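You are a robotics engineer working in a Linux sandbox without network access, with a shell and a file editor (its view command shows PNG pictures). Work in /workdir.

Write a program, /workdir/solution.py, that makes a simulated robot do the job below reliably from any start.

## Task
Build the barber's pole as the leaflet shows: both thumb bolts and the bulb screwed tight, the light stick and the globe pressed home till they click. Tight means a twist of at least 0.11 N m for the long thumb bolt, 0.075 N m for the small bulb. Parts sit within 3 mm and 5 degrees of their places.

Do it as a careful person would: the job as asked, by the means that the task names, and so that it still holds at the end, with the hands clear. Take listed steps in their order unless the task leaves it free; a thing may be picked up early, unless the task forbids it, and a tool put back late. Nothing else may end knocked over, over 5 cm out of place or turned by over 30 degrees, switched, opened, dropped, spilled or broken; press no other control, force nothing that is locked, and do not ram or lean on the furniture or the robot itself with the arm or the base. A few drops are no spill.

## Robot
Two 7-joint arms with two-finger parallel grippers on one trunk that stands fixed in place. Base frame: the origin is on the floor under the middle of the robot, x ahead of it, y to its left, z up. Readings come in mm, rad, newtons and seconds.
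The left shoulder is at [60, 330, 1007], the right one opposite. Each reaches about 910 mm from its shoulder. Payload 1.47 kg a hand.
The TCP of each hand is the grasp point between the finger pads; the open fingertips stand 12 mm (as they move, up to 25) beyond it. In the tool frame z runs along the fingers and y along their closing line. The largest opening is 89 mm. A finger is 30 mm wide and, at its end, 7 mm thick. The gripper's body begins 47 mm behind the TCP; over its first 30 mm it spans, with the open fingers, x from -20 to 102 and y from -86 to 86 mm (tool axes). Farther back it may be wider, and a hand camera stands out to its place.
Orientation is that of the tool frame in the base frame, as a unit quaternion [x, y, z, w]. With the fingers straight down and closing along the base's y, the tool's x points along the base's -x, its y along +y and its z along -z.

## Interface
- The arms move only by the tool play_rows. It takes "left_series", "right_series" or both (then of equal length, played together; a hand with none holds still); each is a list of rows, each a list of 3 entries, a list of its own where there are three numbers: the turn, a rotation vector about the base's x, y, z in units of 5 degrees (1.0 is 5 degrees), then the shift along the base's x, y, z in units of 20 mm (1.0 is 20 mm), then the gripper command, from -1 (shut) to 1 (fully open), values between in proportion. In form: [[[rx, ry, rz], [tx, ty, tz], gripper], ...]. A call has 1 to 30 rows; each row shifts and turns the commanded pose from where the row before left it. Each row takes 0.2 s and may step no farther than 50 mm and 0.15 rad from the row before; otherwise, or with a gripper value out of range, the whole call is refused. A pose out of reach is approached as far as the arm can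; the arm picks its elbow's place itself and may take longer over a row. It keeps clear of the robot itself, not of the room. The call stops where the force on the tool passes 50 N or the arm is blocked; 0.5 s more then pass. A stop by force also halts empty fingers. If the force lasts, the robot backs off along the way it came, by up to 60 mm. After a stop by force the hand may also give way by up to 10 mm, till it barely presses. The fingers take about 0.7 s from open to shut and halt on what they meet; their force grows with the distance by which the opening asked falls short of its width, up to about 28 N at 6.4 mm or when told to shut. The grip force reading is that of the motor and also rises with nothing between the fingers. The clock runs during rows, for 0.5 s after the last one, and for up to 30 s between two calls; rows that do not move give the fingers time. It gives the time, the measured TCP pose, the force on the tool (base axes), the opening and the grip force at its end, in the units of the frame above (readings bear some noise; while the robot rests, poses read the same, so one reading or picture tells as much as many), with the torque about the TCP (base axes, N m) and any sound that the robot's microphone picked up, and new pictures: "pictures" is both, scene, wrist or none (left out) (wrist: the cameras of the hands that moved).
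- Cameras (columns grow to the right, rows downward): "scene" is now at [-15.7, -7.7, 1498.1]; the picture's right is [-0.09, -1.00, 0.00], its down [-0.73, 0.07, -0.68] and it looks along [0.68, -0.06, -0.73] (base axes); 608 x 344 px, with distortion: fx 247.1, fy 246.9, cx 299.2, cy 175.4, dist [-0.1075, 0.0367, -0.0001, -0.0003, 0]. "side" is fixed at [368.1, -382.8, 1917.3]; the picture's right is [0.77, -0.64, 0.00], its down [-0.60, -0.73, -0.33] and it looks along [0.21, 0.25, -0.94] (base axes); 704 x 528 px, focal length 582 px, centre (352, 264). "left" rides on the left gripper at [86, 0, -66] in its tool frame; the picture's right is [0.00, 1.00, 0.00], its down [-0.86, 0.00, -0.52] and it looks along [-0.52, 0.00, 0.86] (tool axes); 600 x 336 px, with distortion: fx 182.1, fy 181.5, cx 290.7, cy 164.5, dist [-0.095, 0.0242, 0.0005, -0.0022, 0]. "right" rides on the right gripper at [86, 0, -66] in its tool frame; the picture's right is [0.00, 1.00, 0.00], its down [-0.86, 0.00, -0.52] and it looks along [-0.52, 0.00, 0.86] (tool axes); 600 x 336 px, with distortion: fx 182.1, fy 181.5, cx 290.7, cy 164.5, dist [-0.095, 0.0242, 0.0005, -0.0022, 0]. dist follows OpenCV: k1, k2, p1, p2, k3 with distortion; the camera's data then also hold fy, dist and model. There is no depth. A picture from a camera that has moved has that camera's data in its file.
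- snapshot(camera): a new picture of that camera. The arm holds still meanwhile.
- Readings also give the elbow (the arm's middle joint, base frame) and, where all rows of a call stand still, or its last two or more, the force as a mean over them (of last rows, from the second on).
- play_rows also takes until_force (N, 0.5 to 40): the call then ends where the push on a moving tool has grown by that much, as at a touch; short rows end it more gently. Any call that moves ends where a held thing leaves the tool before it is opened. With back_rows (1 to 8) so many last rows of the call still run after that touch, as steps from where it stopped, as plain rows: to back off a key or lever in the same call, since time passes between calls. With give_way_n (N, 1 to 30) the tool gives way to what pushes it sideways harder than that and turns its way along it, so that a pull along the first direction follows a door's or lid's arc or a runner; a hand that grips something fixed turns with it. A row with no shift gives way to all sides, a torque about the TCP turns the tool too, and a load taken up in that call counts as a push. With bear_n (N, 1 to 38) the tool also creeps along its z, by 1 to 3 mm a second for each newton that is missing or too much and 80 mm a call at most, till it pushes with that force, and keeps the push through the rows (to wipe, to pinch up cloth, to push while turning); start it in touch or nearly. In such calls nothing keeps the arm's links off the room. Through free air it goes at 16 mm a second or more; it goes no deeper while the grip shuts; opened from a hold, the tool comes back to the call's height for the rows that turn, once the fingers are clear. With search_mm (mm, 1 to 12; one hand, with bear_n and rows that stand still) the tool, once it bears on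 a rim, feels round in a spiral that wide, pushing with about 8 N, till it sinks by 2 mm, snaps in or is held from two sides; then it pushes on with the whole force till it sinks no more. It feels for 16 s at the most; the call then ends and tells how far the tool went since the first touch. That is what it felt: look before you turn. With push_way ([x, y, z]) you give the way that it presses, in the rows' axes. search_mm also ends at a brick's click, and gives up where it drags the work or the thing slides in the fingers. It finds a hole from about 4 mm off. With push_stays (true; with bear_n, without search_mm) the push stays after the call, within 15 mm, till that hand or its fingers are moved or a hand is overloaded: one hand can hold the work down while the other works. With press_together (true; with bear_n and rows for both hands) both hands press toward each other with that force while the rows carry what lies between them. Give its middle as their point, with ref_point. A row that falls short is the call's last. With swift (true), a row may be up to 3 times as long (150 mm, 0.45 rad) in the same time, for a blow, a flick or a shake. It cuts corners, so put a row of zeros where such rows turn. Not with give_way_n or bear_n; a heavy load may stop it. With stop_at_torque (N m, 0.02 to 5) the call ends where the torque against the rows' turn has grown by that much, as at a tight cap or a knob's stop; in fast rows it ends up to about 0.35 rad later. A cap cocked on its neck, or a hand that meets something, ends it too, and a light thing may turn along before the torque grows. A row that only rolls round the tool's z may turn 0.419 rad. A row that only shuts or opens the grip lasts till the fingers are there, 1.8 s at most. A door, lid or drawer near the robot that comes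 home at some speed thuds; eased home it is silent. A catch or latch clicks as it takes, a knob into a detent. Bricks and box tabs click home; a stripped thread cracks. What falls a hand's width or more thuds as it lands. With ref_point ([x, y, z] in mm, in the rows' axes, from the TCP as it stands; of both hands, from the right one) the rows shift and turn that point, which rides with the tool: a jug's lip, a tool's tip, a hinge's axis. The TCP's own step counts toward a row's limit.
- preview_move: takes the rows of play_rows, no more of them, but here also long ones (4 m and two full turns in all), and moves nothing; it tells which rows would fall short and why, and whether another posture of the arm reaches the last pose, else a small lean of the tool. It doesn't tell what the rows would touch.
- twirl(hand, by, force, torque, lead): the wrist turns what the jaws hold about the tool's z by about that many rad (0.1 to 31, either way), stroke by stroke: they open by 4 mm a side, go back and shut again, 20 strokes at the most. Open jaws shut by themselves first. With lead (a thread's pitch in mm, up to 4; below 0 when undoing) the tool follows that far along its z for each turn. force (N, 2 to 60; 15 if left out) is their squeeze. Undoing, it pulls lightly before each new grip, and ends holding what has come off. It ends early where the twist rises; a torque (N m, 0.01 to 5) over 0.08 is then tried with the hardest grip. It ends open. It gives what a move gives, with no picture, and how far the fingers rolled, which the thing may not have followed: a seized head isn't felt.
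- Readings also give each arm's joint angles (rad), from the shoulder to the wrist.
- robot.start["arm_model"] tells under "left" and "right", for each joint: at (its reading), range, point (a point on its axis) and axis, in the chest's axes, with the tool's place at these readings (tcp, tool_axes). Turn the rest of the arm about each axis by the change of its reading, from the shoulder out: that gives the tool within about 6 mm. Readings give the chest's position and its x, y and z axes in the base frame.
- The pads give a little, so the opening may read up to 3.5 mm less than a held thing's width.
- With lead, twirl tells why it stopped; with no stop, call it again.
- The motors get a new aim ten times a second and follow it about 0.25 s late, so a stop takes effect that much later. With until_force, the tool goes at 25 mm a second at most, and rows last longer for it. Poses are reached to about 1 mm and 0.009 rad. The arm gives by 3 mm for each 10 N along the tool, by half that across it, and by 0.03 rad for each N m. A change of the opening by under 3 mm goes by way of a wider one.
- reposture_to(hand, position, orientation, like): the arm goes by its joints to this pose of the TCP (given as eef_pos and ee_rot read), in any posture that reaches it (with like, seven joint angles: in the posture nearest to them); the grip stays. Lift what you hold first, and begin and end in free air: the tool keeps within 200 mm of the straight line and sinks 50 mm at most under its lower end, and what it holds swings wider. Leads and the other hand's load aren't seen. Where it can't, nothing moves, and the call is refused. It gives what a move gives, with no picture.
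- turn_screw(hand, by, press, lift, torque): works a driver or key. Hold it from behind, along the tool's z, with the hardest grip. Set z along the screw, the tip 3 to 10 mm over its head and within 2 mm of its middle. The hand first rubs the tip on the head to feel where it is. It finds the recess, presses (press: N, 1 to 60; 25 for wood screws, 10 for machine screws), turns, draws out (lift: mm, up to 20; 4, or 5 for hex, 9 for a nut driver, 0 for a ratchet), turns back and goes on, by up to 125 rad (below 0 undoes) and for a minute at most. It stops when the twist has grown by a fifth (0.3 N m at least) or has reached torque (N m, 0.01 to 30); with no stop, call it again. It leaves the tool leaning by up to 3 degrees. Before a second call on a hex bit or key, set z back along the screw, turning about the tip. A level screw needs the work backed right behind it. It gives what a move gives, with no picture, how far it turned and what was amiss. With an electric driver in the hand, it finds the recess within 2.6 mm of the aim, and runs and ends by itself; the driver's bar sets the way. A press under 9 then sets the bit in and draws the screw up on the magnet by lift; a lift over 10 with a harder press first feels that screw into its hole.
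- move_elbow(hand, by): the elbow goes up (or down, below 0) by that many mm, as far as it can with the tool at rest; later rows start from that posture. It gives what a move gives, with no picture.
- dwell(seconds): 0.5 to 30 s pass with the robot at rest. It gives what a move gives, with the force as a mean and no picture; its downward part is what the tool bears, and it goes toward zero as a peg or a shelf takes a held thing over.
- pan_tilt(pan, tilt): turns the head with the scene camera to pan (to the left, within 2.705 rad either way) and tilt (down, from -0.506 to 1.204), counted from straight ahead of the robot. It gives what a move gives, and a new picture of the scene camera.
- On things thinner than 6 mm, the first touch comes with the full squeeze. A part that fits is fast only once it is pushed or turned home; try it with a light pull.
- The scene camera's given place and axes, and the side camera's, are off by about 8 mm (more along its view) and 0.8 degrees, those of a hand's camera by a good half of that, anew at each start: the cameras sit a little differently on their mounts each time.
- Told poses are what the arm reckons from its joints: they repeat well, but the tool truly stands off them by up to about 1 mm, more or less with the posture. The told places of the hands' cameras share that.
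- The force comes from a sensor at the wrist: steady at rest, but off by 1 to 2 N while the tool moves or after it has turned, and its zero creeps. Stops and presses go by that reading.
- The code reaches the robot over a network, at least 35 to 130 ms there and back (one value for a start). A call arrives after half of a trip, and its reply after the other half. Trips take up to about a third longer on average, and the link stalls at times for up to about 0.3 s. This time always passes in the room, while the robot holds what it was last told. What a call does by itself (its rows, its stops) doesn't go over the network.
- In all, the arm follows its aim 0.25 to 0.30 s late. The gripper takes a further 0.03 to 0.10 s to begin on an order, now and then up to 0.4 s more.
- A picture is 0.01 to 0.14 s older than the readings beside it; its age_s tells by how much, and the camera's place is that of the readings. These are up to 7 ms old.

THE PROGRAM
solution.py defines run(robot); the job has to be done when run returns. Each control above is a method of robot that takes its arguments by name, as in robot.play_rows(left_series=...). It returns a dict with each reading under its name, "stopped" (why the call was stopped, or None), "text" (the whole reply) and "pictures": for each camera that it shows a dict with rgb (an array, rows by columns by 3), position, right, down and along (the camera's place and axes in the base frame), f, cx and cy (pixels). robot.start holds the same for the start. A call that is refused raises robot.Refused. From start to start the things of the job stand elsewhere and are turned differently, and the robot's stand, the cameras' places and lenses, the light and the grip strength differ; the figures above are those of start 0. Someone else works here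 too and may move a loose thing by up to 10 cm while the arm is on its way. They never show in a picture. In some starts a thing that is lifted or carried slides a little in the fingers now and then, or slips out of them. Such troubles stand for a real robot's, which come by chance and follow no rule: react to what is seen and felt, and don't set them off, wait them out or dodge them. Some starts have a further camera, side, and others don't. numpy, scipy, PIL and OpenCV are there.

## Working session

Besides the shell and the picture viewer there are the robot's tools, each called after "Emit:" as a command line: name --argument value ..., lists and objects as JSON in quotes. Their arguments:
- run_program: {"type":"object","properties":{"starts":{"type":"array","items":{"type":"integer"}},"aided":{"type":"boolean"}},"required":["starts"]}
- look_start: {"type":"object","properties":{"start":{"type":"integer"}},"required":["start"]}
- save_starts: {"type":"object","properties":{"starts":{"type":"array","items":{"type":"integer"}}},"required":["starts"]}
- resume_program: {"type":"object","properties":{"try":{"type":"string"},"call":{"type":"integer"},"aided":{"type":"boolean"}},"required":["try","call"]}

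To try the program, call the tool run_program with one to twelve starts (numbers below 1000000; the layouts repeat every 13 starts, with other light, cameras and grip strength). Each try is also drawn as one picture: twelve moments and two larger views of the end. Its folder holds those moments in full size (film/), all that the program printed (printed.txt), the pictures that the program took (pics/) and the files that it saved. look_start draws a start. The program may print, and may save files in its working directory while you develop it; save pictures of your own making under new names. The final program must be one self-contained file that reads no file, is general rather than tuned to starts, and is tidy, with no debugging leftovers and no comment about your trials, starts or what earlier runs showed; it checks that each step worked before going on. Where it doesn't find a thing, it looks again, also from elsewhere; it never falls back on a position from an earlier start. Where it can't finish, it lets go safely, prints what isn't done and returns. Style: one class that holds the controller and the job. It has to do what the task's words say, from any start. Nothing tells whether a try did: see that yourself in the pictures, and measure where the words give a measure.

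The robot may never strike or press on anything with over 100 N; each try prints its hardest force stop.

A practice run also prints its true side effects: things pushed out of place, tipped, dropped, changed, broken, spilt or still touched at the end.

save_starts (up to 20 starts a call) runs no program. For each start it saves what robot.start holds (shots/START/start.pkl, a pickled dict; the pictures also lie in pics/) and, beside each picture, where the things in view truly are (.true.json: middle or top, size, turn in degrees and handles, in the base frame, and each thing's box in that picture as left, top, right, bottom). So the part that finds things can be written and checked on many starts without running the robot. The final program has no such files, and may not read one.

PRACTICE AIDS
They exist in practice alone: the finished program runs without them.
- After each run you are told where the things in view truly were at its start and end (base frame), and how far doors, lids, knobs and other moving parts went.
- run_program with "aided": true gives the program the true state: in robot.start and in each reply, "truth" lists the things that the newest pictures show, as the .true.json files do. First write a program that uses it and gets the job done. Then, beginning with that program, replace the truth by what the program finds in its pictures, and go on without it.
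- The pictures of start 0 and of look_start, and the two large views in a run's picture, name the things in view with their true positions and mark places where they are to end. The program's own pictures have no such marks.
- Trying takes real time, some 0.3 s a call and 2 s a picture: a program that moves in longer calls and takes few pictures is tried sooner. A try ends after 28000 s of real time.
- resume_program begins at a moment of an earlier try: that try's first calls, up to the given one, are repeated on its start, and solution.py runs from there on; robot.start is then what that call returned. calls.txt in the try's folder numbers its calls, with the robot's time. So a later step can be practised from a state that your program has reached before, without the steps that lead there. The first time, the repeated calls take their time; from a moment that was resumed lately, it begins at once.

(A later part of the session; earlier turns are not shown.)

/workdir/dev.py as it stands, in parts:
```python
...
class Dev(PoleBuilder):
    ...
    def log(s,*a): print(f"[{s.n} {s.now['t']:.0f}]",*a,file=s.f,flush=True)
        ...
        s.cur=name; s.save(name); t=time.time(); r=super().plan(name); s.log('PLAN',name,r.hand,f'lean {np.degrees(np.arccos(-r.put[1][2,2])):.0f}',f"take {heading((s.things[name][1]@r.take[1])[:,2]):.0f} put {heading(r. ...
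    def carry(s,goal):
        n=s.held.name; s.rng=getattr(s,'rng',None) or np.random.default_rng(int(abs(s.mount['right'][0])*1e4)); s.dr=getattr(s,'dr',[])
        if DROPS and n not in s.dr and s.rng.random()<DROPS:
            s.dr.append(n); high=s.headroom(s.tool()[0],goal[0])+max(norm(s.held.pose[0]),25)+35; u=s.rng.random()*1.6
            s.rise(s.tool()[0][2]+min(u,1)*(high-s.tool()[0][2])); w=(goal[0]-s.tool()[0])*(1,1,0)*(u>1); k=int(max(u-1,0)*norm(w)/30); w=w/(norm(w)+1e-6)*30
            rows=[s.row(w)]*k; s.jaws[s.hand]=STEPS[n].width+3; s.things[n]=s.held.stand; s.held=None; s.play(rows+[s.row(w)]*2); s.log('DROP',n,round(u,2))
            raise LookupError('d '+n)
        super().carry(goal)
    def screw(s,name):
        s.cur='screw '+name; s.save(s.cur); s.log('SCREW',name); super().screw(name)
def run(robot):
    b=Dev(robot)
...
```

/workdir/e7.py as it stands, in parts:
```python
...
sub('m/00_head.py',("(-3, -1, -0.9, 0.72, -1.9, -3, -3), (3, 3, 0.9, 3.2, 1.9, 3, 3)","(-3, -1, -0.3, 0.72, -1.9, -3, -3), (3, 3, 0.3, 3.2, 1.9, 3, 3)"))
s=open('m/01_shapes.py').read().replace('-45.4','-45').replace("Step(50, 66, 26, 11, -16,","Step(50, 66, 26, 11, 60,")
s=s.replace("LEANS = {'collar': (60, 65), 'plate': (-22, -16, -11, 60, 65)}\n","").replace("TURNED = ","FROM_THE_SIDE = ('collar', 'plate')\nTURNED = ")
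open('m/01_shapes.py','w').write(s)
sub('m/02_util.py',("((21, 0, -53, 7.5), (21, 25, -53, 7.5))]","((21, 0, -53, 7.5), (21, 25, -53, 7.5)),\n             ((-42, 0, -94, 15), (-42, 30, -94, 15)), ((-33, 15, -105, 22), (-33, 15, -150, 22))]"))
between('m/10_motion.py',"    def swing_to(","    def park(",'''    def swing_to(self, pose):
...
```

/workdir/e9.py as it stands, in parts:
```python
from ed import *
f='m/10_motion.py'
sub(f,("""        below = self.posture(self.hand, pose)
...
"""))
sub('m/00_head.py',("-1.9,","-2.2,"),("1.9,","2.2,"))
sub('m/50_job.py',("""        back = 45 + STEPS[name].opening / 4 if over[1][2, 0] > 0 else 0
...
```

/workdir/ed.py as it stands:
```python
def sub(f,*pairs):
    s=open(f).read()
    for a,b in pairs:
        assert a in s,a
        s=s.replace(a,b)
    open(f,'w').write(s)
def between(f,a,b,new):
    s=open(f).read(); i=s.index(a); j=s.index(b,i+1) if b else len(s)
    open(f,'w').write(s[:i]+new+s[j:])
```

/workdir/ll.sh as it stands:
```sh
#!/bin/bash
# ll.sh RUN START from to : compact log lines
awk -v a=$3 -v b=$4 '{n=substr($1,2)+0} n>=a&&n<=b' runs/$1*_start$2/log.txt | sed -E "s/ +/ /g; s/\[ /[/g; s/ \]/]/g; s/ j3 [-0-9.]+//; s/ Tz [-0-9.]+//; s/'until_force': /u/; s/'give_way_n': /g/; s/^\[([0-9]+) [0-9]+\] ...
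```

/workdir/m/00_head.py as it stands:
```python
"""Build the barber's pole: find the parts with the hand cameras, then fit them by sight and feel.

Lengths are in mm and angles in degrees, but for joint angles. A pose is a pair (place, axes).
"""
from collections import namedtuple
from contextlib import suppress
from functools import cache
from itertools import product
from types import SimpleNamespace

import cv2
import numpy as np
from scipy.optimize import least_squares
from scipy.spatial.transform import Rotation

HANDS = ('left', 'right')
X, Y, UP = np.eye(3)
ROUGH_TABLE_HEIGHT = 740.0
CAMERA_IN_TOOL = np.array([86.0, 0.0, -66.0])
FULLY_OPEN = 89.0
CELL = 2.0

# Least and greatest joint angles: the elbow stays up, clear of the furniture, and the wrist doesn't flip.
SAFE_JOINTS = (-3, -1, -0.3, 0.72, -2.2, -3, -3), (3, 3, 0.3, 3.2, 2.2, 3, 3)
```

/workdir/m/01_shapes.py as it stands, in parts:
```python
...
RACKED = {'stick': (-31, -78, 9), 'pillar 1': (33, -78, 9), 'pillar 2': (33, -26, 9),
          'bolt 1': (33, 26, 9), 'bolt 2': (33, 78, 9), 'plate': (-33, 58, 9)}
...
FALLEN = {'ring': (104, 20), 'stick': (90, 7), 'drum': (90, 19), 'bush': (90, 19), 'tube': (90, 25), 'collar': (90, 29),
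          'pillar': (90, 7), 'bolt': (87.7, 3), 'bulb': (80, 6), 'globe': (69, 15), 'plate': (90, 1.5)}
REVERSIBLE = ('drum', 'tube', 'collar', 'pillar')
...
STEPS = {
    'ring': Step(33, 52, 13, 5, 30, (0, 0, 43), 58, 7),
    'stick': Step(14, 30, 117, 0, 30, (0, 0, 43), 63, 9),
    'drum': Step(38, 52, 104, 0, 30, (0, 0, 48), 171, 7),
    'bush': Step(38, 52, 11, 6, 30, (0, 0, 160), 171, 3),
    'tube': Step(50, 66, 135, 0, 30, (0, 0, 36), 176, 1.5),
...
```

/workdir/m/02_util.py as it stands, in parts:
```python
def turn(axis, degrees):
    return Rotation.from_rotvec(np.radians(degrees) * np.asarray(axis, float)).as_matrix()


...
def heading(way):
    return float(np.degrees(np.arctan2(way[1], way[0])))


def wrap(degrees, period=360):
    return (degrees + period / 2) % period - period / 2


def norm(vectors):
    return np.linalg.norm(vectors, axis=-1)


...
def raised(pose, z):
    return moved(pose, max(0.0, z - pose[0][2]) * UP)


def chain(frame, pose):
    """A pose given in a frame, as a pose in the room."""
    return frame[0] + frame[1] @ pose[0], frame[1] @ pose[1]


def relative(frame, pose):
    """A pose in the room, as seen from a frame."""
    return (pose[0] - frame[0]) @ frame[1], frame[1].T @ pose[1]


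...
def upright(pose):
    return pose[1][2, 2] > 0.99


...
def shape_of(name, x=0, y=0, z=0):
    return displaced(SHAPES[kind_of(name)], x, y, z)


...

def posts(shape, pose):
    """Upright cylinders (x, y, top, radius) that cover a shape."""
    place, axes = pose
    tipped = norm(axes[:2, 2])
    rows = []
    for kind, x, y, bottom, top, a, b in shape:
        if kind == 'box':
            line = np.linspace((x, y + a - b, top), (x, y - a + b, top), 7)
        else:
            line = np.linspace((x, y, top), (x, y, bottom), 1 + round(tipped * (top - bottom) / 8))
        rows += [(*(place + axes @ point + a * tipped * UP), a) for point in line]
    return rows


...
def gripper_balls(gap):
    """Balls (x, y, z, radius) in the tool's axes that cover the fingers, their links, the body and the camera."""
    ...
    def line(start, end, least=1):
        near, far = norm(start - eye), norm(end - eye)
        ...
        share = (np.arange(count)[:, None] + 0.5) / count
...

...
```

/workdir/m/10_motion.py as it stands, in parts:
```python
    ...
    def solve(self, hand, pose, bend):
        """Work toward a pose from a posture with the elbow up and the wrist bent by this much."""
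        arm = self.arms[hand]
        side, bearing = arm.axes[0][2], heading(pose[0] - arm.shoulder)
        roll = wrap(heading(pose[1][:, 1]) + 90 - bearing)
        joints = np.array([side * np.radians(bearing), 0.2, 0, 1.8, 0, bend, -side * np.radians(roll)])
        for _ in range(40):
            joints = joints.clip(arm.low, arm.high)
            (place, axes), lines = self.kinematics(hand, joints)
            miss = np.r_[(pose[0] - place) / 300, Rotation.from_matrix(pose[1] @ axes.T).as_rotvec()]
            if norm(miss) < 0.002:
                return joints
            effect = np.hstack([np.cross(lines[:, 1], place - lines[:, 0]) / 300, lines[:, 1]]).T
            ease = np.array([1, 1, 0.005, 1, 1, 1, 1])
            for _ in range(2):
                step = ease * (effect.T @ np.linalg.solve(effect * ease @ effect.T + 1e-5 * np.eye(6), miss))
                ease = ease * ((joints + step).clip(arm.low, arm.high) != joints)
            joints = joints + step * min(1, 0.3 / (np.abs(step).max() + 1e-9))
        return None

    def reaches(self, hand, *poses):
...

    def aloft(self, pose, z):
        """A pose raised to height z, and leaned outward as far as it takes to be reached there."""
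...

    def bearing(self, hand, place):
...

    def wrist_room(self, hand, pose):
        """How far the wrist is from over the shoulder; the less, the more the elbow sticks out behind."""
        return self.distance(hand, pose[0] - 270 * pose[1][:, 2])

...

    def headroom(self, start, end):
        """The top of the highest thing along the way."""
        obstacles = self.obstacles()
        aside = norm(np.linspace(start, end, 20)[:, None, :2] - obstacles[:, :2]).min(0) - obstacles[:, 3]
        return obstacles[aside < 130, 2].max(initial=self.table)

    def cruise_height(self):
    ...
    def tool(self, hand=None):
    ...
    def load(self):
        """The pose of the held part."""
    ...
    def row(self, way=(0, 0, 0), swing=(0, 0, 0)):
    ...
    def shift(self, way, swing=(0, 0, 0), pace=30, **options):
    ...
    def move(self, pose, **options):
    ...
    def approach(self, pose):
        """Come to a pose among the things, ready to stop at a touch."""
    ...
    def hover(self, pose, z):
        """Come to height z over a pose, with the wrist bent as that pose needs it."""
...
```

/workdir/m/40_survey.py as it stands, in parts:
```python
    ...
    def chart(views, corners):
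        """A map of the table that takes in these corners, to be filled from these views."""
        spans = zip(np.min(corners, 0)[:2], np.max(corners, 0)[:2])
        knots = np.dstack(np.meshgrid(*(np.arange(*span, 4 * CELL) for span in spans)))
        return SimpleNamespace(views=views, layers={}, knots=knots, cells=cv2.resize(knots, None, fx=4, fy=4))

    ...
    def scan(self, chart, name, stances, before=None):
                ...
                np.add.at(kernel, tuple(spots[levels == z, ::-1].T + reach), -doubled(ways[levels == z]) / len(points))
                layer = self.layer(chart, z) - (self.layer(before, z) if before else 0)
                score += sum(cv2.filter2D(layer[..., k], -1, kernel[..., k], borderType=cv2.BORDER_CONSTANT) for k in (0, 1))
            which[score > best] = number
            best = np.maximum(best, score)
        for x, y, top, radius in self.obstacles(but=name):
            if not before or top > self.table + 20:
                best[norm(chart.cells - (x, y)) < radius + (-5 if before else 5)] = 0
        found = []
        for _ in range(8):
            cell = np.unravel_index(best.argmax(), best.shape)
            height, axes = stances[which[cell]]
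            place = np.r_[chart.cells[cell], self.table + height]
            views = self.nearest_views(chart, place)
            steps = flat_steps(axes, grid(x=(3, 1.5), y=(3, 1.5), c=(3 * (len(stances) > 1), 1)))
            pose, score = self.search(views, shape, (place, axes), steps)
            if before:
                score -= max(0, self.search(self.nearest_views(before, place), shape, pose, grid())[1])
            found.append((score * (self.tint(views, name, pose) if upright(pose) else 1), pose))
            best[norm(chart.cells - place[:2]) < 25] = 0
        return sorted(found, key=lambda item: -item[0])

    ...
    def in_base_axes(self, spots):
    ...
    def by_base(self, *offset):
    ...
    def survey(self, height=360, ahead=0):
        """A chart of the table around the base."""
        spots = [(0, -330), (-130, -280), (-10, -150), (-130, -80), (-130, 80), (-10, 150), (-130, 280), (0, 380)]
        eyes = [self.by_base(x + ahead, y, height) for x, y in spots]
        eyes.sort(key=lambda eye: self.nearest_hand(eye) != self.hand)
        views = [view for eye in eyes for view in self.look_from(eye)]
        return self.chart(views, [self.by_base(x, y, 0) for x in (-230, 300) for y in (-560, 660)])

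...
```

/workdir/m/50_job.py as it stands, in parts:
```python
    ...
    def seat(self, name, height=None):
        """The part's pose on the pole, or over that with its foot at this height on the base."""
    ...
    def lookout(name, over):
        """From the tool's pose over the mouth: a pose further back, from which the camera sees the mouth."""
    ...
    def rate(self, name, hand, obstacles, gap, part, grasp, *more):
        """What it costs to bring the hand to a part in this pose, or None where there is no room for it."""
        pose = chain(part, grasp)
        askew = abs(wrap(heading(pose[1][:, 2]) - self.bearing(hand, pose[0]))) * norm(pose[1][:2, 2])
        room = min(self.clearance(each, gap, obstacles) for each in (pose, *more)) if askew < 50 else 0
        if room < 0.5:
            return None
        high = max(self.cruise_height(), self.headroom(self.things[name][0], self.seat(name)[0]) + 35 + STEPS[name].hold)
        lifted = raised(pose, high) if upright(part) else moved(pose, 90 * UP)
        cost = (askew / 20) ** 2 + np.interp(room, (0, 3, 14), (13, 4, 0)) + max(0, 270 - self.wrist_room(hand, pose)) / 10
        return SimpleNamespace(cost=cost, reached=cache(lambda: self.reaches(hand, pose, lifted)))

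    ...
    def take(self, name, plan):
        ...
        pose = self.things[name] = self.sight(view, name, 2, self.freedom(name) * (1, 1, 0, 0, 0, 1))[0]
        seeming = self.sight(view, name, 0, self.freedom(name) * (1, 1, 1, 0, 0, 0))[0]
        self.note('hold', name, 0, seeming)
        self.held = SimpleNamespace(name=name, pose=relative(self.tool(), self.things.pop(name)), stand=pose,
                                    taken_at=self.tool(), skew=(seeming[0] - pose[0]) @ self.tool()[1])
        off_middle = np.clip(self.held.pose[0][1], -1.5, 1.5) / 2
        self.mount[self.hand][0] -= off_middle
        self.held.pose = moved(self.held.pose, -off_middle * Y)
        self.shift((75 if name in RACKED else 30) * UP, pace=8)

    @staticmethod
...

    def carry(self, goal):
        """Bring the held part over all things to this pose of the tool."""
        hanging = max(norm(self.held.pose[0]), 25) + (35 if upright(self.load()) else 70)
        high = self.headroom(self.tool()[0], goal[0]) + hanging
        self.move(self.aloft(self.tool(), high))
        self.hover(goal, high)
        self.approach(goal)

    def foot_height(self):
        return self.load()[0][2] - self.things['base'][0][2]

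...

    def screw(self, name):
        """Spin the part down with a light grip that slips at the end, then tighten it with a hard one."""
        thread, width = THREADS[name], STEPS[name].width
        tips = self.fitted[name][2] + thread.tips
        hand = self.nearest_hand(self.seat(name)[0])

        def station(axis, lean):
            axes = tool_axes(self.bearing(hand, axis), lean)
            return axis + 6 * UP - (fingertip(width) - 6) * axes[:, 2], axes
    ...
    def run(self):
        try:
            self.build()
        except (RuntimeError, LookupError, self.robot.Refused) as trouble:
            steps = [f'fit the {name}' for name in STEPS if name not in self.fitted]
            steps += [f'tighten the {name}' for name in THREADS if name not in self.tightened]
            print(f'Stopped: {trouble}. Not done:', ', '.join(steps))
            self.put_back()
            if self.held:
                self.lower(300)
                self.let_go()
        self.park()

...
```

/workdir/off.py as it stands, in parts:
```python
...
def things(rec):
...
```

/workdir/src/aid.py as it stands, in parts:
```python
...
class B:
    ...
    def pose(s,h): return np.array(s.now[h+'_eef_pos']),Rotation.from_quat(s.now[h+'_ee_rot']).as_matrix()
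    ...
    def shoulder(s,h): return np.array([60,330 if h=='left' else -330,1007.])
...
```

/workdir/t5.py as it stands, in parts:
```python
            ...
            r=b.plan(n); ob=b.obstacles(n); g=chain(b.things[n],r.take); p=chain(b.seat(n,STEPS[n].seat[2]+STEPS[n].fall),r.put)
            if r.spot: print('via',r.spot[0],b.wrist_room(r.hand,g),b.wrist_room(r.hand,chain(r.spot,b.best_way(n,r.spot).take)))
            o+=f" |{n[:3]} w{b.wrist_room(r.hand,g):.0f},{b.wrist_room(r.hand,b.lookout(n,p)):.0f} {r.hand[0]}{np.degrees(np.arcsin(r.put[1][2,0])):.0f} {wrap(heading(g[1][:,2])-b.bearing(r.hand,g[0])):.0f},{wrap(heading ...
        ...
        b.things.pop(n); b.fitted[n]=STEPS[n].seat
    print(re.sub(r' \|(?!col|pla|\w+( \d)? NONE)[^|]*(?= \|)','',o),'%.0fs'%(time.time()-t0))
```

Emit:
run_program --starts '[57,58,69,50,51,52]' --aided true

```text
start 57: the program ran to its end; ended at 387 s after 226 calls; force stops 0; side effects: bp lamp on the floor; picture: runs/026_start57/film.png
truly, at the start (base frame, mm): drive ring middle [649.0, -129.0, 750.0], turned -35.0 degrees; striped drum middle [538.0, 166.0, 799.0], turned -66.0 degrees; top bush middle [554.0, 321.0, 748.0], turned -30.0 degrees; clear tube middle [807.0, 436.0, 815.0], turned 110.0 degrees; brass collar middle [632.0, 332.0, 749.0], turned 94.0 degrees; hollow pillar middle [739.0, -300.0, 820.0], turned -80.0 degrees; hollow pillar middle [749.0, -351.0, 820.0], turned -80.0 degrees; pole crown middle [670.0, 188.0, 759.0], turned 147.0 degrees; name plate middle [660.0, -229.0, 766.0], turned -80.0 degrees; light stick middle [686.0, -363.0, 813.0], turned -80.0 degrees; long thumb bolt middle [721.0, -198.0, 835.0], turned -80.0 degrees; long thumb bolt middle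 [730.0, -249.0, 835.0], turned -80.0 degrees; small bulb middle [559.0, -34.0, 761.0], turned -8.0 degrees; white globe middle [862.0, -90.0, 772.0], turned 129.0 degrees; pomade tin middle [132.0, -500.0, 1119.0], turned 180.0 degrees; pomade tin lid middle [132.0, -500.0, 1127.0], turned 180.0 degrees
truly, at the end (base frame, mm): drive ring middle [700.0, 9.0, 793.0], turned -29.0 degrees; striped drum middle [538.0, 166.0, 799.0], turned -66.0 degrees; top bush middle [554.0, 321.0, 748.0], turned -30.0 degrees; clear tube middle [807.0, 436.0, 815.0], turned 110.0 degrees; brass collar middle [632.0, 332.0, 749.0], turned 94.0 degrees; hollow pillar middle [739.0, -300.0, 820.0], turned -80.0 degrees; hollow pillar middle [749.0, -351.0, 820.0], turned -80.0 degrees; pole crown middle [670.0, 188.0, 759.0], turned 147.0 degrees; name plate middle [660.0, -229.0, 766.0], turned -80.0 degrees; light stick middle [278.0, -102.0, 7.0], turned 44.0 degrees; long thumb bolt middle [721.0, -198.0, 835.0], turned -80.0 degrees; long thumb bolt middle [730.0, -249.0, 835.0], turned -80.0 degrees; small bulb middle [559.0, -34.0, 761.0], turned -8.0 degrees; white globe middle [862.0, -90.0, 772.0], turned 129.0 degrees; pole base middle [700.0, 10.0, 769.0], turned -90.0 degrees; pole parts stand middle [702.0, -280.0, 774.0], turned -80.0 degrees
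the stick slipped from the fingers
Stopped: there is no way to take the stick. Not done: fit the stick, fit the drum, fit the bush, fit the tube, fit the collar, fit the pillar 1, fit the pillar 2, fit the crown, fit the bolt 1, fit the bolt 2, fit the bulb, fit the globe, fit the plate, tighten the bolt 1, tighten the bolt 2, tighten the bulb
FAILED stick AttributeError("'Dev' object has no attribute 'put_back'")

start 58: the program ran to its end; ended at 1123 s after 615 calls; force stops 0; side effects: none; picture: runs/026_start58/film.png
truly, at the start (base frame, mm): drive ring middle [774.0, 307.0, 750.0], turned 105.0 degrees; striped drum middle [701.0, 81.0, 799.0], turned 168.0 degrees; top bush middle [575.0, 63.0, 748.0], turned 32.0 degrees; clear tube middle [561.0, 271.0, 815.0], turned 28.0 degrees; brass collar middle [700.0, 178.0, 749.0], turned 108.0 degrees; hollow pillar middle [648.0, -397.0, 820.0], turned -90.0 degrees; hollow pillar middle [647.0, -449.0, 820.0], turned -90.0 degrees; pole crown middle [548.0, -129.0, 759.0], turned 169.0 degrees; name plate middle [582.0, -313.0, 766.0], turned -90.0 degrees; light stick middle [583.0, -449.0, 813.0], turned -90.0 degrees; long thumb bolt middle [648.0, -293.0, 835.0], turned -90.0 degrees; long thumb bolt middle [648.0, -345.0, 835.0], turned -90.0 degrees; small bulb middle [843.0, -141.0, 761.0], turned 27.0 degrees; white globe middle [791.0, -342.0, 772.0], turned 35.0 degrees; pomade tin middle [132.0, -600.0, 1119.0], turned 180.0 degrees; pomade tin lid middle [132.0, -600.0, 1127.0], turned 180.0 degrees
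truly, at the end (base frame, mm): drive ring middle [699.0, -90.0, 793.0], turned 54.0 degrees; striped drum middle [699.0, -90.0, 847.0], turned 157.0 degrees; top bush middle [699.0, -90.0, 908.0], turned 14.0 degrees; clear tube middle [699.0, -90.0, 851.0], turned 8.0 degrees; brass collar middle [699.0, -90.0, 785.0], turned 89.0 degrees; hollow pillar middle [699.0, -135.0, 855.0], turned -112.0 degrees; hollow pillar middle [700.0, -45.0, 855.0], turned -80.0 degrees; pole crown middle [699.0, -90.0, 939.0], turned 89.0 degrees; name plate middle [654.0, -89.0, 793.0], turned -92.0 degrees; light stick middle [699.0, -90.0, 847.0], turned -61.0 degrees; long thumb bolt middle [699.0, -135.0, 865.0], turned -87.0 degrees; long thumb bolt middle [700.0, -45.0, 865.0], turned -98.0 degrees; small bulb middle [699.0, -90.0, 966.0], turned 17.0 degrees; white globe middle [699.0, -90.0, 976.0], turned 74.0 degrees; pop screen middle [660.0, 446.0, 824.0], turned -90.0 degrees; pole parts stand middle [615.0, -371.0, 774.0], turned -90.0 degrees
end {'pillar 2': 13, 'plate': 13}

start 69: the program ran to its end; ended at 1118 s after 658 calls; force stops 0; side effects: none; picture: runs/026_start69/film.png
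truly, at the start (base frame, mm): drive ring middle [781.0, -158.0, 750.0], turned -112.0 degrees; striped drum middle [822.0, -266.0, 799.0], turned 97.0 degrees; top bush middle [732.0, -223.0, 748.0], turned 77.0 degrees; clear tube middle [636.0, -227.0, 815.0], turned -133.0 degrees; brass collar middle [728.0, -48.0, 749.0], turned -68.0 degrees; hollow pillar middle [285.0, -576.0, 820.0], turned -131.0 degrees; hollow pillar middle [251.0, -615.0, 820.0], turned -131.0 degrees; pole crown middle [727.0, -370.0, 759.0], turned -12.0 degrees; name plate middle [289.0, -469.0, 766.0], turned -131.0 degrees; light stick middle [202.0, -573.0, 813.0], turned -131.0 degrees; long thumb bolt middle [352.0, -497.0, 835.0], turned -131.0 degrees; long thumb bolt middle [318.0, -536.0, 835.0], turned -131.0 degrees; small bulb middle [402.0, -719.0, 761.0], turned -117.0 degrees; white globe middle [499.0, -309.0, 772.0], turned -90.0 degrees; pole parts stand middle [277.0, -534.0, 774.0], turned -131.0 degrees
truly, at the end (base frame, mm): drive ring middle [537.0, -452.0, 793.0], turned -101.0 degrees; striped drum middle [537.0, -451.0, 847.0], turned 78.0 degrees; top bush middle [537.0, -452.0, 908.0], turned 118.0 degrees; clear tube middle [537.0, -453.0, 851.0], turned -153.0 degrees; brass collar middle [536.0, -453.0, 785.0], turned -130.0 degrees; hollow pillar middle [505.0, -485.0, 855.0], turned -95.0 degrees; hollow pillar middle [569.0, -420.0, 855.0], turned 155.0 degrees; pole crown middle [537.0, -452.0, 939.0], turned 45.0 degrees; name plate middle [289.0, -469.0, 766.0], turned -131.0 degrees; light stick middle [537.0, -452.0, 847.0], turned -15.0 degrees; long thumb bolt middle [505.0, -484.0, 865.0], turned -153.0 degrees; long thumb bolt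 middle [569.0, -421.0, 865.0], turned -119.0 degrees; small bulb middle [763.0, -484.0, 751.0], turned -29.0 degrees; white globe middle [499.0, -309.0, 772.0], turned -90.0 degrees; pole leaflet middle [891.0, -526.0, 873.0], turned -130.0 degrees; pole base middle [537.0, -452.0, 769.0], turned -135.0 degrees
the bulb is not where it was
Stopped: there is no way to take the bulb. Not done: fit the bulb, fit the globe, fit the plate, tighten the bulb
FAILED bulb AttributeError("'Dev' object has no attribute 'put_back'")

start 50: the program ran to its end; ended at 1081 s after 617 calls; force stops 0; side effects: none; picture: runs/026_start50/film.png
truly, at the start (base frame, mm): drive ring middle [707.0, 243.0, 750.0], turned -150.0 degrees; striped drum middle [786.0, 238.0, 799.0], turned 126.0 degrees; top bush middle [625.0, 321.0, 748.0], turned -47.0 degrees; clear tube middle [678.0, 455.0, 815.0], turned -68.0 degrees; brass collar middle [540.0, 334.0, 749.0], turned 120.0 degrees; hollow pillar middle [607.0, -293.0, 820.0], turned -111.0 degrees; hollow pillar middle [589.0, -342.0, 820.0], turned -111.0 degrees; pole crown middle [591.0, 161.0, 759.0], turned 119.0 degrees; name plate middle [575.0, -191.0, 766.0], turned -111.0 degrees; light stick middle [529.0, -319.0, 813.0], turned -111.0 degrees; long thumb bolt middle [644.0, -196.0, 835.0], turned -111.0 degrees; long thumb bolt middle [626.0, -245.0, 835.0], turned -111.0 degrees; small bulb middle [853.0, -228.0, 761.0], turned -49.0 degrees; white globe middle [549.0, -60.0, 772.0], turned -154.0 degrees; pole base middle [700.0, 10.0, 769.0], turned -90.0 degrees
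truly, at the end (base frame, mm): drive ring middle [700.0, 10.0, 793.0], turned -158.0 degrees; striped drum middle [699.0, 11.0, 847.0], turned 107.0 degrees; top bush middle [700.0, 11.0, 908.0], turned -75.0 degrees; clear tube middle [700.0, 11.0, 851.0], turned -137.0 degrees; brass collar middle [700.0, 11.0, 785.0], turned 112.0 degrees; hollow pillar middle [700.0, -35.0, 855.0], turned -121.0 degrees; hollow pillar middle [700.0, 55.0, 855.0], turned -109.0 degrees; pole crown middle [700.0, 10.0, 939.0], turned 90.0 degrees; name plate middle [655.0, 9.0, 793.0], turned -90.0 degrees; light stick middle [700.0, 10.0, 847.0], turned -80.0 degrees; long thumb bolt middle [700.0, -35.0, 865.0], turned -117.0 degrees; long thumb bolt middle [700.0, 55.0, 865.0], turned -73.0 degrees; small bulb middle [700.0, 10.0, 966.0], turned -28.0 degrees; white globe middle [700.0, 10.0, 976.0], turned -144.0 degrees; pole parts stand middle [586.0, -257.0, 774.0], turned -111.0 degrees; pop screen middle [660.0, 546.0, 824.0], turned -90.0 degrees
end {'plate': 15}

start 51: the program ran to its end; ended at 1106 s after 616 calls; force stops 0; side effects: none; picture: runs/026_start51/film.png
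truly, at the start (base frame, mm): drive ring middle [616.0, 284.0, 750.0], turned -88.0 degrees; striped drum middle [539.0, 42.0, 799.0], turned 72.0 degrees; top bush middle [634.0, 219.0, 748.0], turned -159.0 degrees; clear tube middle [821.0, 309.0, 815.0], turned -84.0 degrees; brass collar middle [572.0, 118.0, 749.0], turned -75.0 degrees; hollow pillar middle [710.0, -333.0, 820.0], turned -115.0 degrees; hollow pillar middle [688.0, -381.0, 820.0], turned -115.0 degrees; pole crown middle [727.0, 112.0, 759.0], turned 131.0 degrees; name plate middle [685.0, -229.0, 766.0], turned -115.0 degrees; light stick middle [630.0, -354.0, 813.0], turned -115.0 degrees; long thumb bolt middle [754.0, -239.0, 835.0], turned -115.0 degrees; long thumb bolt middle [732.0, -286.0, 835.0], turned -115.0 degrees; small bulb middle [580.0, -68.0, 761.0], turned 43.0 degrees; white globe middle [545.0, -233.0, 772.0], turned 153.0 degrees; pomade tin lid middle [132.0, -550.0, 1127.0], turned 180.0 degrees; pomade tin middle [132.0, -550.0, 1119.0], turned 180.0 degrees
truly, at the end (base frame, mm): drive ring middle [699.0, -41.0, 793.0], turned -140.0 degrees; striped drum middle [700.0, -41.0, 847.0], turned 69.0 degrees; top bush middle [699.0, -41.0, 908.0], turned 177.0 degrees; clear tube middle [699.0, -41.0, 851.0], turned -116.0 degrees; brass collar middle [699.0, -41.0, 785.0], turned -88.0 degrees; hollow pillar middle [698.0, -86.0, 855.0], turned -122.0 degrees; hollow pillar middle [700.0, 4.0, 855.0], turned -111.0 degrees; pole crown middle [699.0, -41.0, 939.0], turned 88.0 degrees; name plate middle [654.0, -40.0, 793.0], turned -92.0 degrees; light stick middle [699.0, -42.0, 847.0], turned -91.0 degrees; long thumb bolt middle [698.0, -86.0, 865.0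], turned -121.0 degrees; long thumb bolt middle [701.0, 3.0, 865.0], turned -76.0 degrees; small bulb middle [699.0, -41.0, 966.0], turned 34.0 degrees; white globe middle [699.0, -41.0, 976.0], turned -179.0 degrees; pop screen middle [660.0, 496.0, 824.0], turned -90.0 degrees; pole parts stand middle [691.0, -296.0, 774.0], turned -115.0 degrees
end {'stick': 14, 'pillar 1': 14}

start 52: the program ran to its end; ended at 1041 s after 609 calls; force stops 0; side effects: none; picture: runs/026_start52/film.png
truly, at the start (base frame, mm): drive ring middle [808.0, 61.0, 750.0], turned -63.0 degrees; striped drum middle [782.0, 293.0, 799.0], turned 36.0 degrees; top bush middle [585.0, 223.0, 748.0], turned 89.0 degrees; clear tube middle [571.0, 105.0, 815.0], turned 90.0 degrees; brass collar middle [579.0, 309.0, 749.0], turned 114.0 degrees; hollow pillar middle [714.0, -345.0, 820.0], turned -77.0 degrees; hollow pillar middle [726.0, -395.0, 820.0], turned -77.0 degrees; pole crown middle [573.0, -36.0, 759.0], turned -82.0 degrees; name plate middle [631.0, -278.0, 766.0], turned -77.0 degrees; light stick middle [664.0, -410.0, 813.0], turned -77.0 degrees; long thumb bolt middle [691.0, -243.0, 835.0], turned -77.0 degrees; long thumb bolt middle [703.0, -294.0, 835.0], turned -77.0 degrees; small bulb middle [588.0, -164.0, 761.0], turned -116.0 degrees; white globe middle [743.0, -527.0, 772.0], turned 67.0 degrees; pole parts stand middle [676.0, -327.0, 774.0], turned -77.0 degrees; pole base middle [700.0, -90.0, 769.0], turned -90.0 degrees
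truly, at the end (base frame, mm): drive ring middle [699.0, -90.0, 793.0], turned -94.0 degrees; striped drum middle [699.0, -91.0, 847.0], turned 6.0 degrees; top bush middle [699.0, -91.0, 908.0], turned 76.0 degrees; clear tube middle [700.0, -90.0, 851.0], turned 79.0 degrees; brass collar middle [699.0, -90.0, 785.0], turned 85.0 degrees; hollow pillar middle [700.0, -135.0, 855.0], turned -110.0 degrees; hollow pillar middle [700.0, -45.0, 855.0], turned -81.0 degrees; pole crown middle [700.0, -90.0, 939.0], turned -90.0 degrees; name plate middle [631.0, -278.0, 766.0], turned -77.0 degrees; light stick middle [700.0, -90.0, 847.0], turned -54.0 degrees; long thumb bolt middle [699.0, -135.0, 865.0], turned -55.0 degrees; long thumb bolt middle [700.0, -45.0, 865.0], turned -93.0 degrees; small bulb middle [700.0, -90.0, 966.0], turned -116.0 degrees; white globe middle [641.0, 391.0, 772.0], turned -175.0 degrees; pop screen middle [660.0, 446.0, 824.0], turned -88.0 degrees; square post middle [690.0, 504.0, 819.0], turned -90.0 degrees
the globe slipped from the fingers
FAILED globe ValueError('operands could not be broadcast together with shapes (616,276,2) (612,268,2) ')
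```

```bash
cd /workdir; sed -i 's/self.put_back()/self.set_down()/' m/50_job.py; p(){ grep -m1 "PLAN $2" runs/026_start$1/log.txt | tr -d '[' | cut -d' ' -f1; }; n=$(p 57 stick); bash ll.sh 026 57 $((n+9)) $((n+16)) 140; bash ll.sh 026 57 $((n+17)) 999 140 | grep -E "scan|exam"; n=$(p 69 bulb); bash ll.sh 026 69 $n $((n+12)) 140;  bash ll.sh 026 69 $((n+13)) 999 140 | grep -E "scan|exam|MOVED"; n=$(p 52 globe); bash ll.sh 026 52 $((n+9)) $((n+15)) 140; bash ll.sh 026 52 $((n+16)) 999 140 | grep -E "scan|exam|MOVED"
```

```text
140 sight stick 0.63 [684 -363.8 749] tilt [0 0] yaw 9.7 T[2 0.8 0] t0
141 r [680.2 -363.3 873] F [0 0.1 0.1] gap 13.6 20.2 
142 hold stick 0.00 [683.5 -364.1 747.3] tilt [-0 -0] yaw 9.7 T[2.5 1.1 1.7] t0
143 r [680.5 -363.3 947.8] F [0 0.2 -0.2] gap 13.6 20.2 foot [-12.6 -371.9 84.6] T[1.5 0.8 0.2] t0 
144 r [679.9 -363.4 1080.7] F [0.2 -0.2 -0.5] gap 13.6 20.5 foot [-13.5 -372 217.5] T[1.4 0.9 0.3] t0 
145 MOVED light stick [685 -363 1021] [629 -110 748] tilt 91 tcp [647.6 -18.2 1080.9]
145 HEARD thud
145  r repo [647.6 -18.2 1080.9] F [-0.1 -0.1 0.1] gap 0.0 16.1 
146 MOVED light stick [629 -110 748] [515 -151 747] tilt 90 tcp [648 -19.1 1080.8]
146  r repo [648 -19.1 1080.8] F [0.2 -0.2 -0.3] gap 0.0 16.1 HARD stopped (right hand): the held thing left the tool; the commanded pose is
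147 MOVED light stick [515 -151 747] [284 -96 7] tilt 90 tcp [648.6 -19.8 1080.8]
147 HEARD thud
147 r [648.6 -19.8 1080.8] F [0.1 -0.1 0] gap 88.9 0.0 
157 examine stick 0.11 [683.2 -363 749] tilt [-0 -0] yaw 9.7 C[278.0, -102.0, 7.0] t90
188 scan rack 0.39 [699.6 -281.7 739.2] [0 0 1] yaw 10 2nd 0.15 11.2s
188 scan stick 0.07 [619.1 -56.2 746.2] [0.4 -0.9 0] yaw -69 C[278.0, -102.0, 7.0] t90 2nd 0.04 16.3s
206 scan rack 0.35 [701.6 -281.7 739.2] [0 0 1] yaw 11 2nd 0.05 8.6s
206 scan stick 0.15 [571.6 312.3 739.2] [0 0 1] yaw -3 C[278.0, -102.0, 7.0] t90 2nd 0.09 15.3s
214 examine stick 0.08 [576.4 317.1 739.2] tilt [0 0] yaw -3.0 C[278.0, -102.0, 7.0] t90
226 examine stick 0.41 [473 366.5 768.6] tilt [0.3 -51.7] yaw 90.7 C[278.0, -102.0, 7.0] t90
480 r [496.7 -481.9 1020.5] F [1.1 0.8 -0.8] gap 27.6 0.1 
480 PLAN bulb right lean 30 take -45 put 30 2.6s None
481 r [496.6 -481.7 1037.7] F [1.4 0.9 -0.6] gap 27.6 0.0 
482  r repo [400.2 -713.6 1037.9] F [1.3 1 -0.5] gap 27.6 0.2 
483 r [399.7 -714.6 1038.2] F [1.6 0.9 -0.6] gap 59.6 0.1 
484 r {u10} [399.2 -714.6 843.3] F [0.1 -0.2 -0.1] gap 59.6 0.1 
485 sight bulb 0.59 [403.1 -719.5 740] tilt [0 0] yaw -45.0 T[-1.1 0.5 0] t0
486 r [399.4 -714.4 843.8] F [0.2 0.2 -0.1] gap 39.6 0.1 
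487 MOVED small bulb [402 -719 761] [486 -784 751] tilt 90 tcp [400.8 -716.8 819.1]
487 r {u4} [400.8 -716.8 819.1] F [0.1 0 0] gap 39.6 0.0 
488 r {u4} [399.8 -717.2 789.1] F [-0.1 0.2 -0.1] gap 39.6 0.1 
489 sight bulb 0.16 [411.7 -718.5 740] tilt [0 0] yaw -45.0 C[486.0, -784.0, 751.0] t90
490 r [399.7 -717.4 1037] F [0.2 0.2 -0.5] gap 39.6 0.1 
491  r repo [436.3 -633.4 1037.3] F [0.1 0.2 0.3] gap 39.6 0.0 
492 r [437 -632.6 1037.4] F [-0.2 0.4 -0.1] gap 88.8 0.1 
502 examine bulb 0.06 [400.3 -720.7 740] tilt [0 0] yaw -45.0 C[486.0, -784.0, 751.0] t90
530 scan rack 0.45 [278.3 -535.1 739.5] [0 0 1] yaw -40 2nd 0.15 12.3s
530 scan bulb 0.26 [503.3 -799.6 745.5] [-0.7 0.7 0.2] yaw 137 C[486.0, -784.0, 751.0] t90 2nd 0.25 9.0s
542 examine bulb 0.32 [502.3 -798.6 745.5] tilt [-41.3 38.5] yaw 137.0 C[486.0, -784.0, 751.0] t90
554 examine bulb 0.21 [455.8 -786.2 745.5] tilt [54.2 15.6] yaw 16.0 C[486.0, -784.0, 751.0] t90
566 examine bulb 0.25 [466.5 -757.9 745.5] tilt [31.6 -46.8] yaw -56.0 C[486.0, -784.0, 751.0] t90
578 examine bulb 0.27 [501.7 -764.6 758.4] tilt [-45.6 -34.7] yaw -144.0 C[486.0, -784.0, 751.0] t90
597 MOVED small bulb [530 -451 987] [740 -495 765] tilt 30 tcp [516 -448 1012.9]
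598 MOVED small bulb [740 -495 765] [763 -484 751] tilt 90 tcp [515.8 -448.1 1058.9]
614 examine bulb 0.23 [535.9 -454.9 945.6] tilt [-0.1 0.1] yaw -45.0 C[763.0, -484.0, 751.0] t90
642 scan rack 0.45 [277.8 -535.4 739.5] [0 0 1] yaw -40 2nd 0.13 15.6s
642 scan bulb 0.31 [781.8 -454.9 745.5] [-0.5 -0.9 0.2] yaw -120 C[763.0, -484.0, 751.0] t90 2nd 0.25 9.0s
650 examine bulb 0.17 [778.6 -457.5 745.5] tilt [-28.2 -48.9] yaw -120.0 C[763.0, -484.0, 751.0] t90
658 examine bulb 0.42 [753.9 -499.7 743.6] tilt [22.7 41.9] yaw 70.0 C[763.0, -484.0, 751.0] t90
559 r [740.3 -526.9 781.7] F [0 0 2.1] gap 55.2 22.6 
560 hold globe 0.00 [740.8 -527.5 739.3] tilt [0 0] yaw -0.2 T[1.2 -0.5 0.7] t0
561 r [739.8 -526.4 810.8] F [0.2 -0.1 -0.5] gap 55.2 23.0 foot [47 -436.7 29.1] T[1.5 -1.2 -0.1] t0 
562 r [739.6 -526.5 1064.3] F [0.3 -0.2 -0.6] gap 55.2 22.7 foot [46.7 -436.8 282.6] T[0.8 -1.1 0.4] t0 
563 MOVED white globe [741 -528 1055] [674 400 769] tilt 104 tcp [647.8 -129.9 1064]
563 HEARD thud
563  r repo [647.8 -129.9 1064] F [0.3 0 -0.2] gap 0.0 14.7 HARD stopped (right hand): the held thing left the tool; the commanded pose is n
564 MOVED white globe [674 400 769] [642 390 772] tilt 159 tcp [647.8 -130.3 1067]
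564 r [647.8 -130.3 1067] F [-0.1 0 0] gap 0.0 14.5 
565  r repo [735.9 -435.7 1067.6] F [0 0 0.2] gap 0.0 14.3 
576 examine globe 0.03 [742.6 -528.4 740] tilt [0 0] yaw -0.2 C[641.0, 391.0, 772.0] t161
609 scan rack 0.40 [676.9 -326.6 740] [0 0 1] yaw 14 2nd 0.09 6.0s
```

```bash
cd /workdir; cat > e10.py <<'EOF'
from ed import *
f='m/50_job.py'
sub('m/01_shapes.py',("'bulb': (80, 6)","'bulb': (90, 11)"))
sub('m/40_survey.py',("SimpleNamespace(views=views, layers={}, knots=knots,","SimpleNamespace(views=views, corners=corners, layers={}, knots=knots,"),
("""        return self.chart(views, [self.by_base(x, y, 0) for x in (-230, 300) for y in (-560, 660)])""","""        corners = [self.by_base(x, y, 0) for x in (-230, 300) for y in (-560, 660)]
        return self.chart(views, self.first_chart.corners if self.first_chart else corners)"""),
("""        found = []
        for _ in range(8):""","""        if before:
            best[self.in_base_axes(chart.cells)[..., 0] < -TABLE_BEFORE_BASE] = 0
        found = []
        for _ in range(8):"""))
sub('m/00_head.py',("CAMERA_IN_TOOL","TABLE_BEFORE_BASE = 195.0\nCAMERA_IN_TOOL"))
sub('m/02_util.py',("def posts(","""def radius_of(name):
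    return max(norm((x, y)) + max(a, b) for _, x, y, _, _, a, b in shape_of(name))


def posts("""))
sub('m/10_motion.py',("""        side, bearing = arm.axes[0][2], heading(pose[0] - arm.shoulder)
        roll = wrap(heading(pose[1][:, 1]) + 90 - bearing)
        joints = np.array([side * np.radians(bearing), 0.2, 0, 1.8, 0, bend, -side * np.radians(roll)])
""","""        bearing, roll = arm.axes[0][2] * np.radians([self.bearing(hand, pose[0]), self.wrist_roll(hand, pose)])
        joints = np.array([bearing, 0.2, 0, 1.8, 0, bend, -roll])
"""),
("    def wrist_room(",'''    def wrist_roll(self, hand, pose):
        """How far the tool is turned from having its camera on the side away from the shoulder."""
        return wrap(heading(pose[1][:, 1]) + 90 - self.bearing(hand, pose[0]))

    def wrist_room('''),
("    def headroom(",'''    def floor(self, pose, balls, obstacles, margin=18):
        """The least height of the TCP at which these balls, in the tool's axes, pass over everything."""
        centres = balls[:, :3] @ pose[1].T
        aside = norm((pose[0] + centres)[:, None, :2] - obstacles[:, :2]) - obstacles[:, 3] - balls[:, 3:]
        tops = np.where(aside < margin, obstacles[:, 2], self.table).max(1)
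        return (tops + margin + balls[:, 3] - centres[:, 2]).max()

    def headroom('''))
sub(f,("""        high = max(self.cruise_height(), self.headroom(self.things[name][0], self.seat(name)[0]) + 35 + STEPS[name].hold)
        lifted = raised(pose, high) if""","""        lifted = raised(pose, self.cruise_height()) if"""),("self.reaches(hand, pose, lifted)","self.reaches(hand, pose, lifted, *more)"),
("        self.shift((75 if name in RACKED else 30) * UP, pace=8)\n",""))
between(f,"    def carry(","    def foot_height(",'''    def low_way(self, goal, bow):
        """Stations (x, y, z, yaw) that take the held part just over what is in the way, this far beside the straight line."""
        (place, axes), name = self.tool(), self.held.name
        share, radius = np.linspace(0, 1, 40), radius_of(name)
        yaws = share * (wrap(self.bearing(self.hand, goal[0]) - self.bearing(self.hand, place))
                        + self.wrist_roll(self.hand, goal) - self.wrist_roll(self.hand, self.tool()))
        aside = bow * turn(UP, heading(goal[0] - place)) @ Y
        places = np.linspace(place, goal[0], 40) + np.outer(np.interp(share, (0, 0.2, 0.8, 1), (0, 1, 1, 0)), aside)
        balls = np.vstack([gripper_balls(STEPS[name].width), np.r_[self.held.pose[0] + radius * axes[2], radius]])
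        obstacles = self.obstacles()
        floors = np.array([self.floor((spot, turn(UP, yaw) @ axes), balls, obstacles) for spot, yaw in zip(places, yaws)])
        floors[-1] = max(floors[-1], goal[0][2])
        places[:, 2] = (floors - 2 * (norm(places[:, None, :2] - places[:, :2]) - 10).clip(0)).max(1)
        return np.vstack([np.r_[place, 0], np.c_[places, yaws]])

    def risk(self, way):
        """What a way risks should the part slip: the longer, the higher and the nearer to the table's edge, the more."""
        near_edge = (60 - TABLE_BEFORE_BASE - self.in_base_axes(way[:, :2])[:, 0]).clip(0)
        reach = norm(way[:, :2] - self.arms[self.hand].shoulder[:2])
        awkward = abs(reach - reach.clip(min(*reach[[0, -1]], 520), max(*reach[[0, -1]], 700)))
        return norm(np.diff(way[:, :3], axis=0)) @ (40 + (way[:, 2] - way[0, 2]).clip(0) + 3 * near_edge + 3 * awkward)[1:]

    def carry(self, goal):
        """Bring the held part to this pose of the tool: low and gently, unless it has to be turned upright."""
        if upright(self.load()):
            way = min((self.low_way(goal, bow) for bow in range(-120, 121, 40)), key=self.risk)
            length = np.r_[0, norm(np.diff(way, axis=0) * (1, 1, 1, 2)).cumsum()]
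            marks = np.linspace(0, length[-1], int(length[-1] / 12) + 2)
            rows = [self.row(step[:3], step[3] * UP) for step in np.diff([np.interp(marks, length, axis) for axis in way.T]).T]
            if not all(self.play(rows[first:first + 30]) for first in range(0, len(rows), 30)):
                raise LookupError('the way is not free')
        else:
            high = self.headroom(self.tool()[0], goal[0]) + norm(self.held.pose[0]) + 80
            self.shift(60 * UP, pace=12)
            self.move(self.aloft(self.tool(), high))
            self.hover(goal, high)
        self.approach(goal)

''')
between('dev.py',"    def carry(s,goal):","    def screw(",'''    def carry(s,goal):
        n=s.held.name; s.rng=getattr(s,'rng',None) or np.random.default_rng(int(abs(s.mount['right'][0])*1e4)); s.dr=getattr(s,'dr',[])
        if DROPS and n not in s.dr and s.rng.random()<DROPS: s.dr.append(n); s.fuse=int(s.rng.uniform(4,30))
        s.top=0; super().carry(goal); s.fuse=0
    fuse=0
    def play(s,rows,**k):
        if s.fuse:
            n=s.held.name; f=min(s.fuse,len(rows)-1); s.fuse=0; s.jaws[s.hand]=STEPS[n].width+3; s.things[n]=s.held.stand; s.held=None
            super().play(rows[:f]+[[a,b,s.row()[2]] for a,b,c in rows[f:f+3]]); s.log('DROP',n,f); raise LookupError('d '+n)
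        return super().play(rows,**k)
''')
sub('t5.py',("            if r.spot: print(","""            b.hand=r.hand; b.tool=lambda *a:g; keep=b.things.pop(n); b.held=SimpleNamespace(name=n,pose=relative(g,keep)); goal=chain(r.spot,r.put) if r.spot else b.lookout(n,chain(b.seat(n,STEPS[n].mouth),r.put))
            W={w:b.low_way(goal,w) for w in range(-120,121,40)}; w=min(W,key=lambda w:b.risk(W[w])); b.things[n]=keep; y=W[w]
            bad=sum(not b.reaches(r.hand,(q[:3],turn(UP,q[3])@g[1])) for q in y[::4]); print(f"{n[:3]} {w} z{np.median(y[:,2])-y[0,2]:.0f}/{y[:,2].max()-max(goal[0][2],y[0,2]):.0f} x{b.in_base_axes(y[:,:2])[:,0].min():.0f}{' BAD'*bool(bad)}",end='|')
            if r.spot: print("""),("    print(re.sub(","    print(); (re.sub("))
EOF
python3 e10.py; cat m/*.py dev.py > solution.py; python3 t5.py 13 17 18 24 2>&1 | cut -c1-400; python3 nv.py 026_start69 'bulb (exam|hold)' 200
```

```text
main:917: RuntimeWarning: invalid value encountered in divide
rin 0 z56/0 x-40|sti 80 z18/0 x-130|dru 0 z18/0 x-53|bus 80 z87/0 x-118|tub 0 z33/0 x-132|col 0 z18/0 x-124|pil 120 z9/0 x-157|pil -40 z42/0 x0|cro -40 z149/0 x-145|bol 80 z52/0 x-118|bol 0 z128/0 x-54|bul 0 z176/0 x-116|glo 40 z60/0 x-71|pla 0 z28/0 x-111|
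rin 40 z88/44 x-40|sti 40 z52/13 x-168|dru -40 z53/0 x-67|bus 40 z119/0 x-51|tub 0 z83/0 x-92|col 0 z57/0 x-153|pil -120 z9/0 x-90|pil -40 z28/0 x-93|cro 120 z103/0 x-32|bol -40 z132/19 x-97|bol 0 z121/0 x-101|bul 0 z73/0 x-51|glo 0 z176/0 x-130|pla 40 z9/28 x-199|via [ 487.5  -304.51  740.  ] 268.58041133789857 323.6609242243213

rin 0 z54/0 x-58|sti 80 z9/0 x-122|dru 0 z40/0 x-165|bus 0 z32/0 x-150|tub 0 z30/0 x-56|col -40 z32/0 x-109|pil 80 z41/0 x-113|pil 120 z9/0 x-110|cro -40 z138/0 x-80|bol 80 z52/0 x-107|bol 0 z78/0 x-54|bul 0 z163/0 x-144|glo 80 z54/0 x-51|pla 0 z28/0 x-111|
rin 0 z18/0 x-58|sti 0 z48/0 x-175|dru 0 z18/0 x-53|bus 40 z18/0 x-79|tub 0 z18/0 x-56|col 40 z56/0 x-163|pil 40 z52/3 x-143|pil -80 z9/0 x-95|cro -40 z139/0 x-135|bol 40 z52/0 x-111|bol 0 z82/0 x-59|bul 40 z18/0 x-51|glo 0 z181/0 x-153|pla 0 z27/0 x-129|
```

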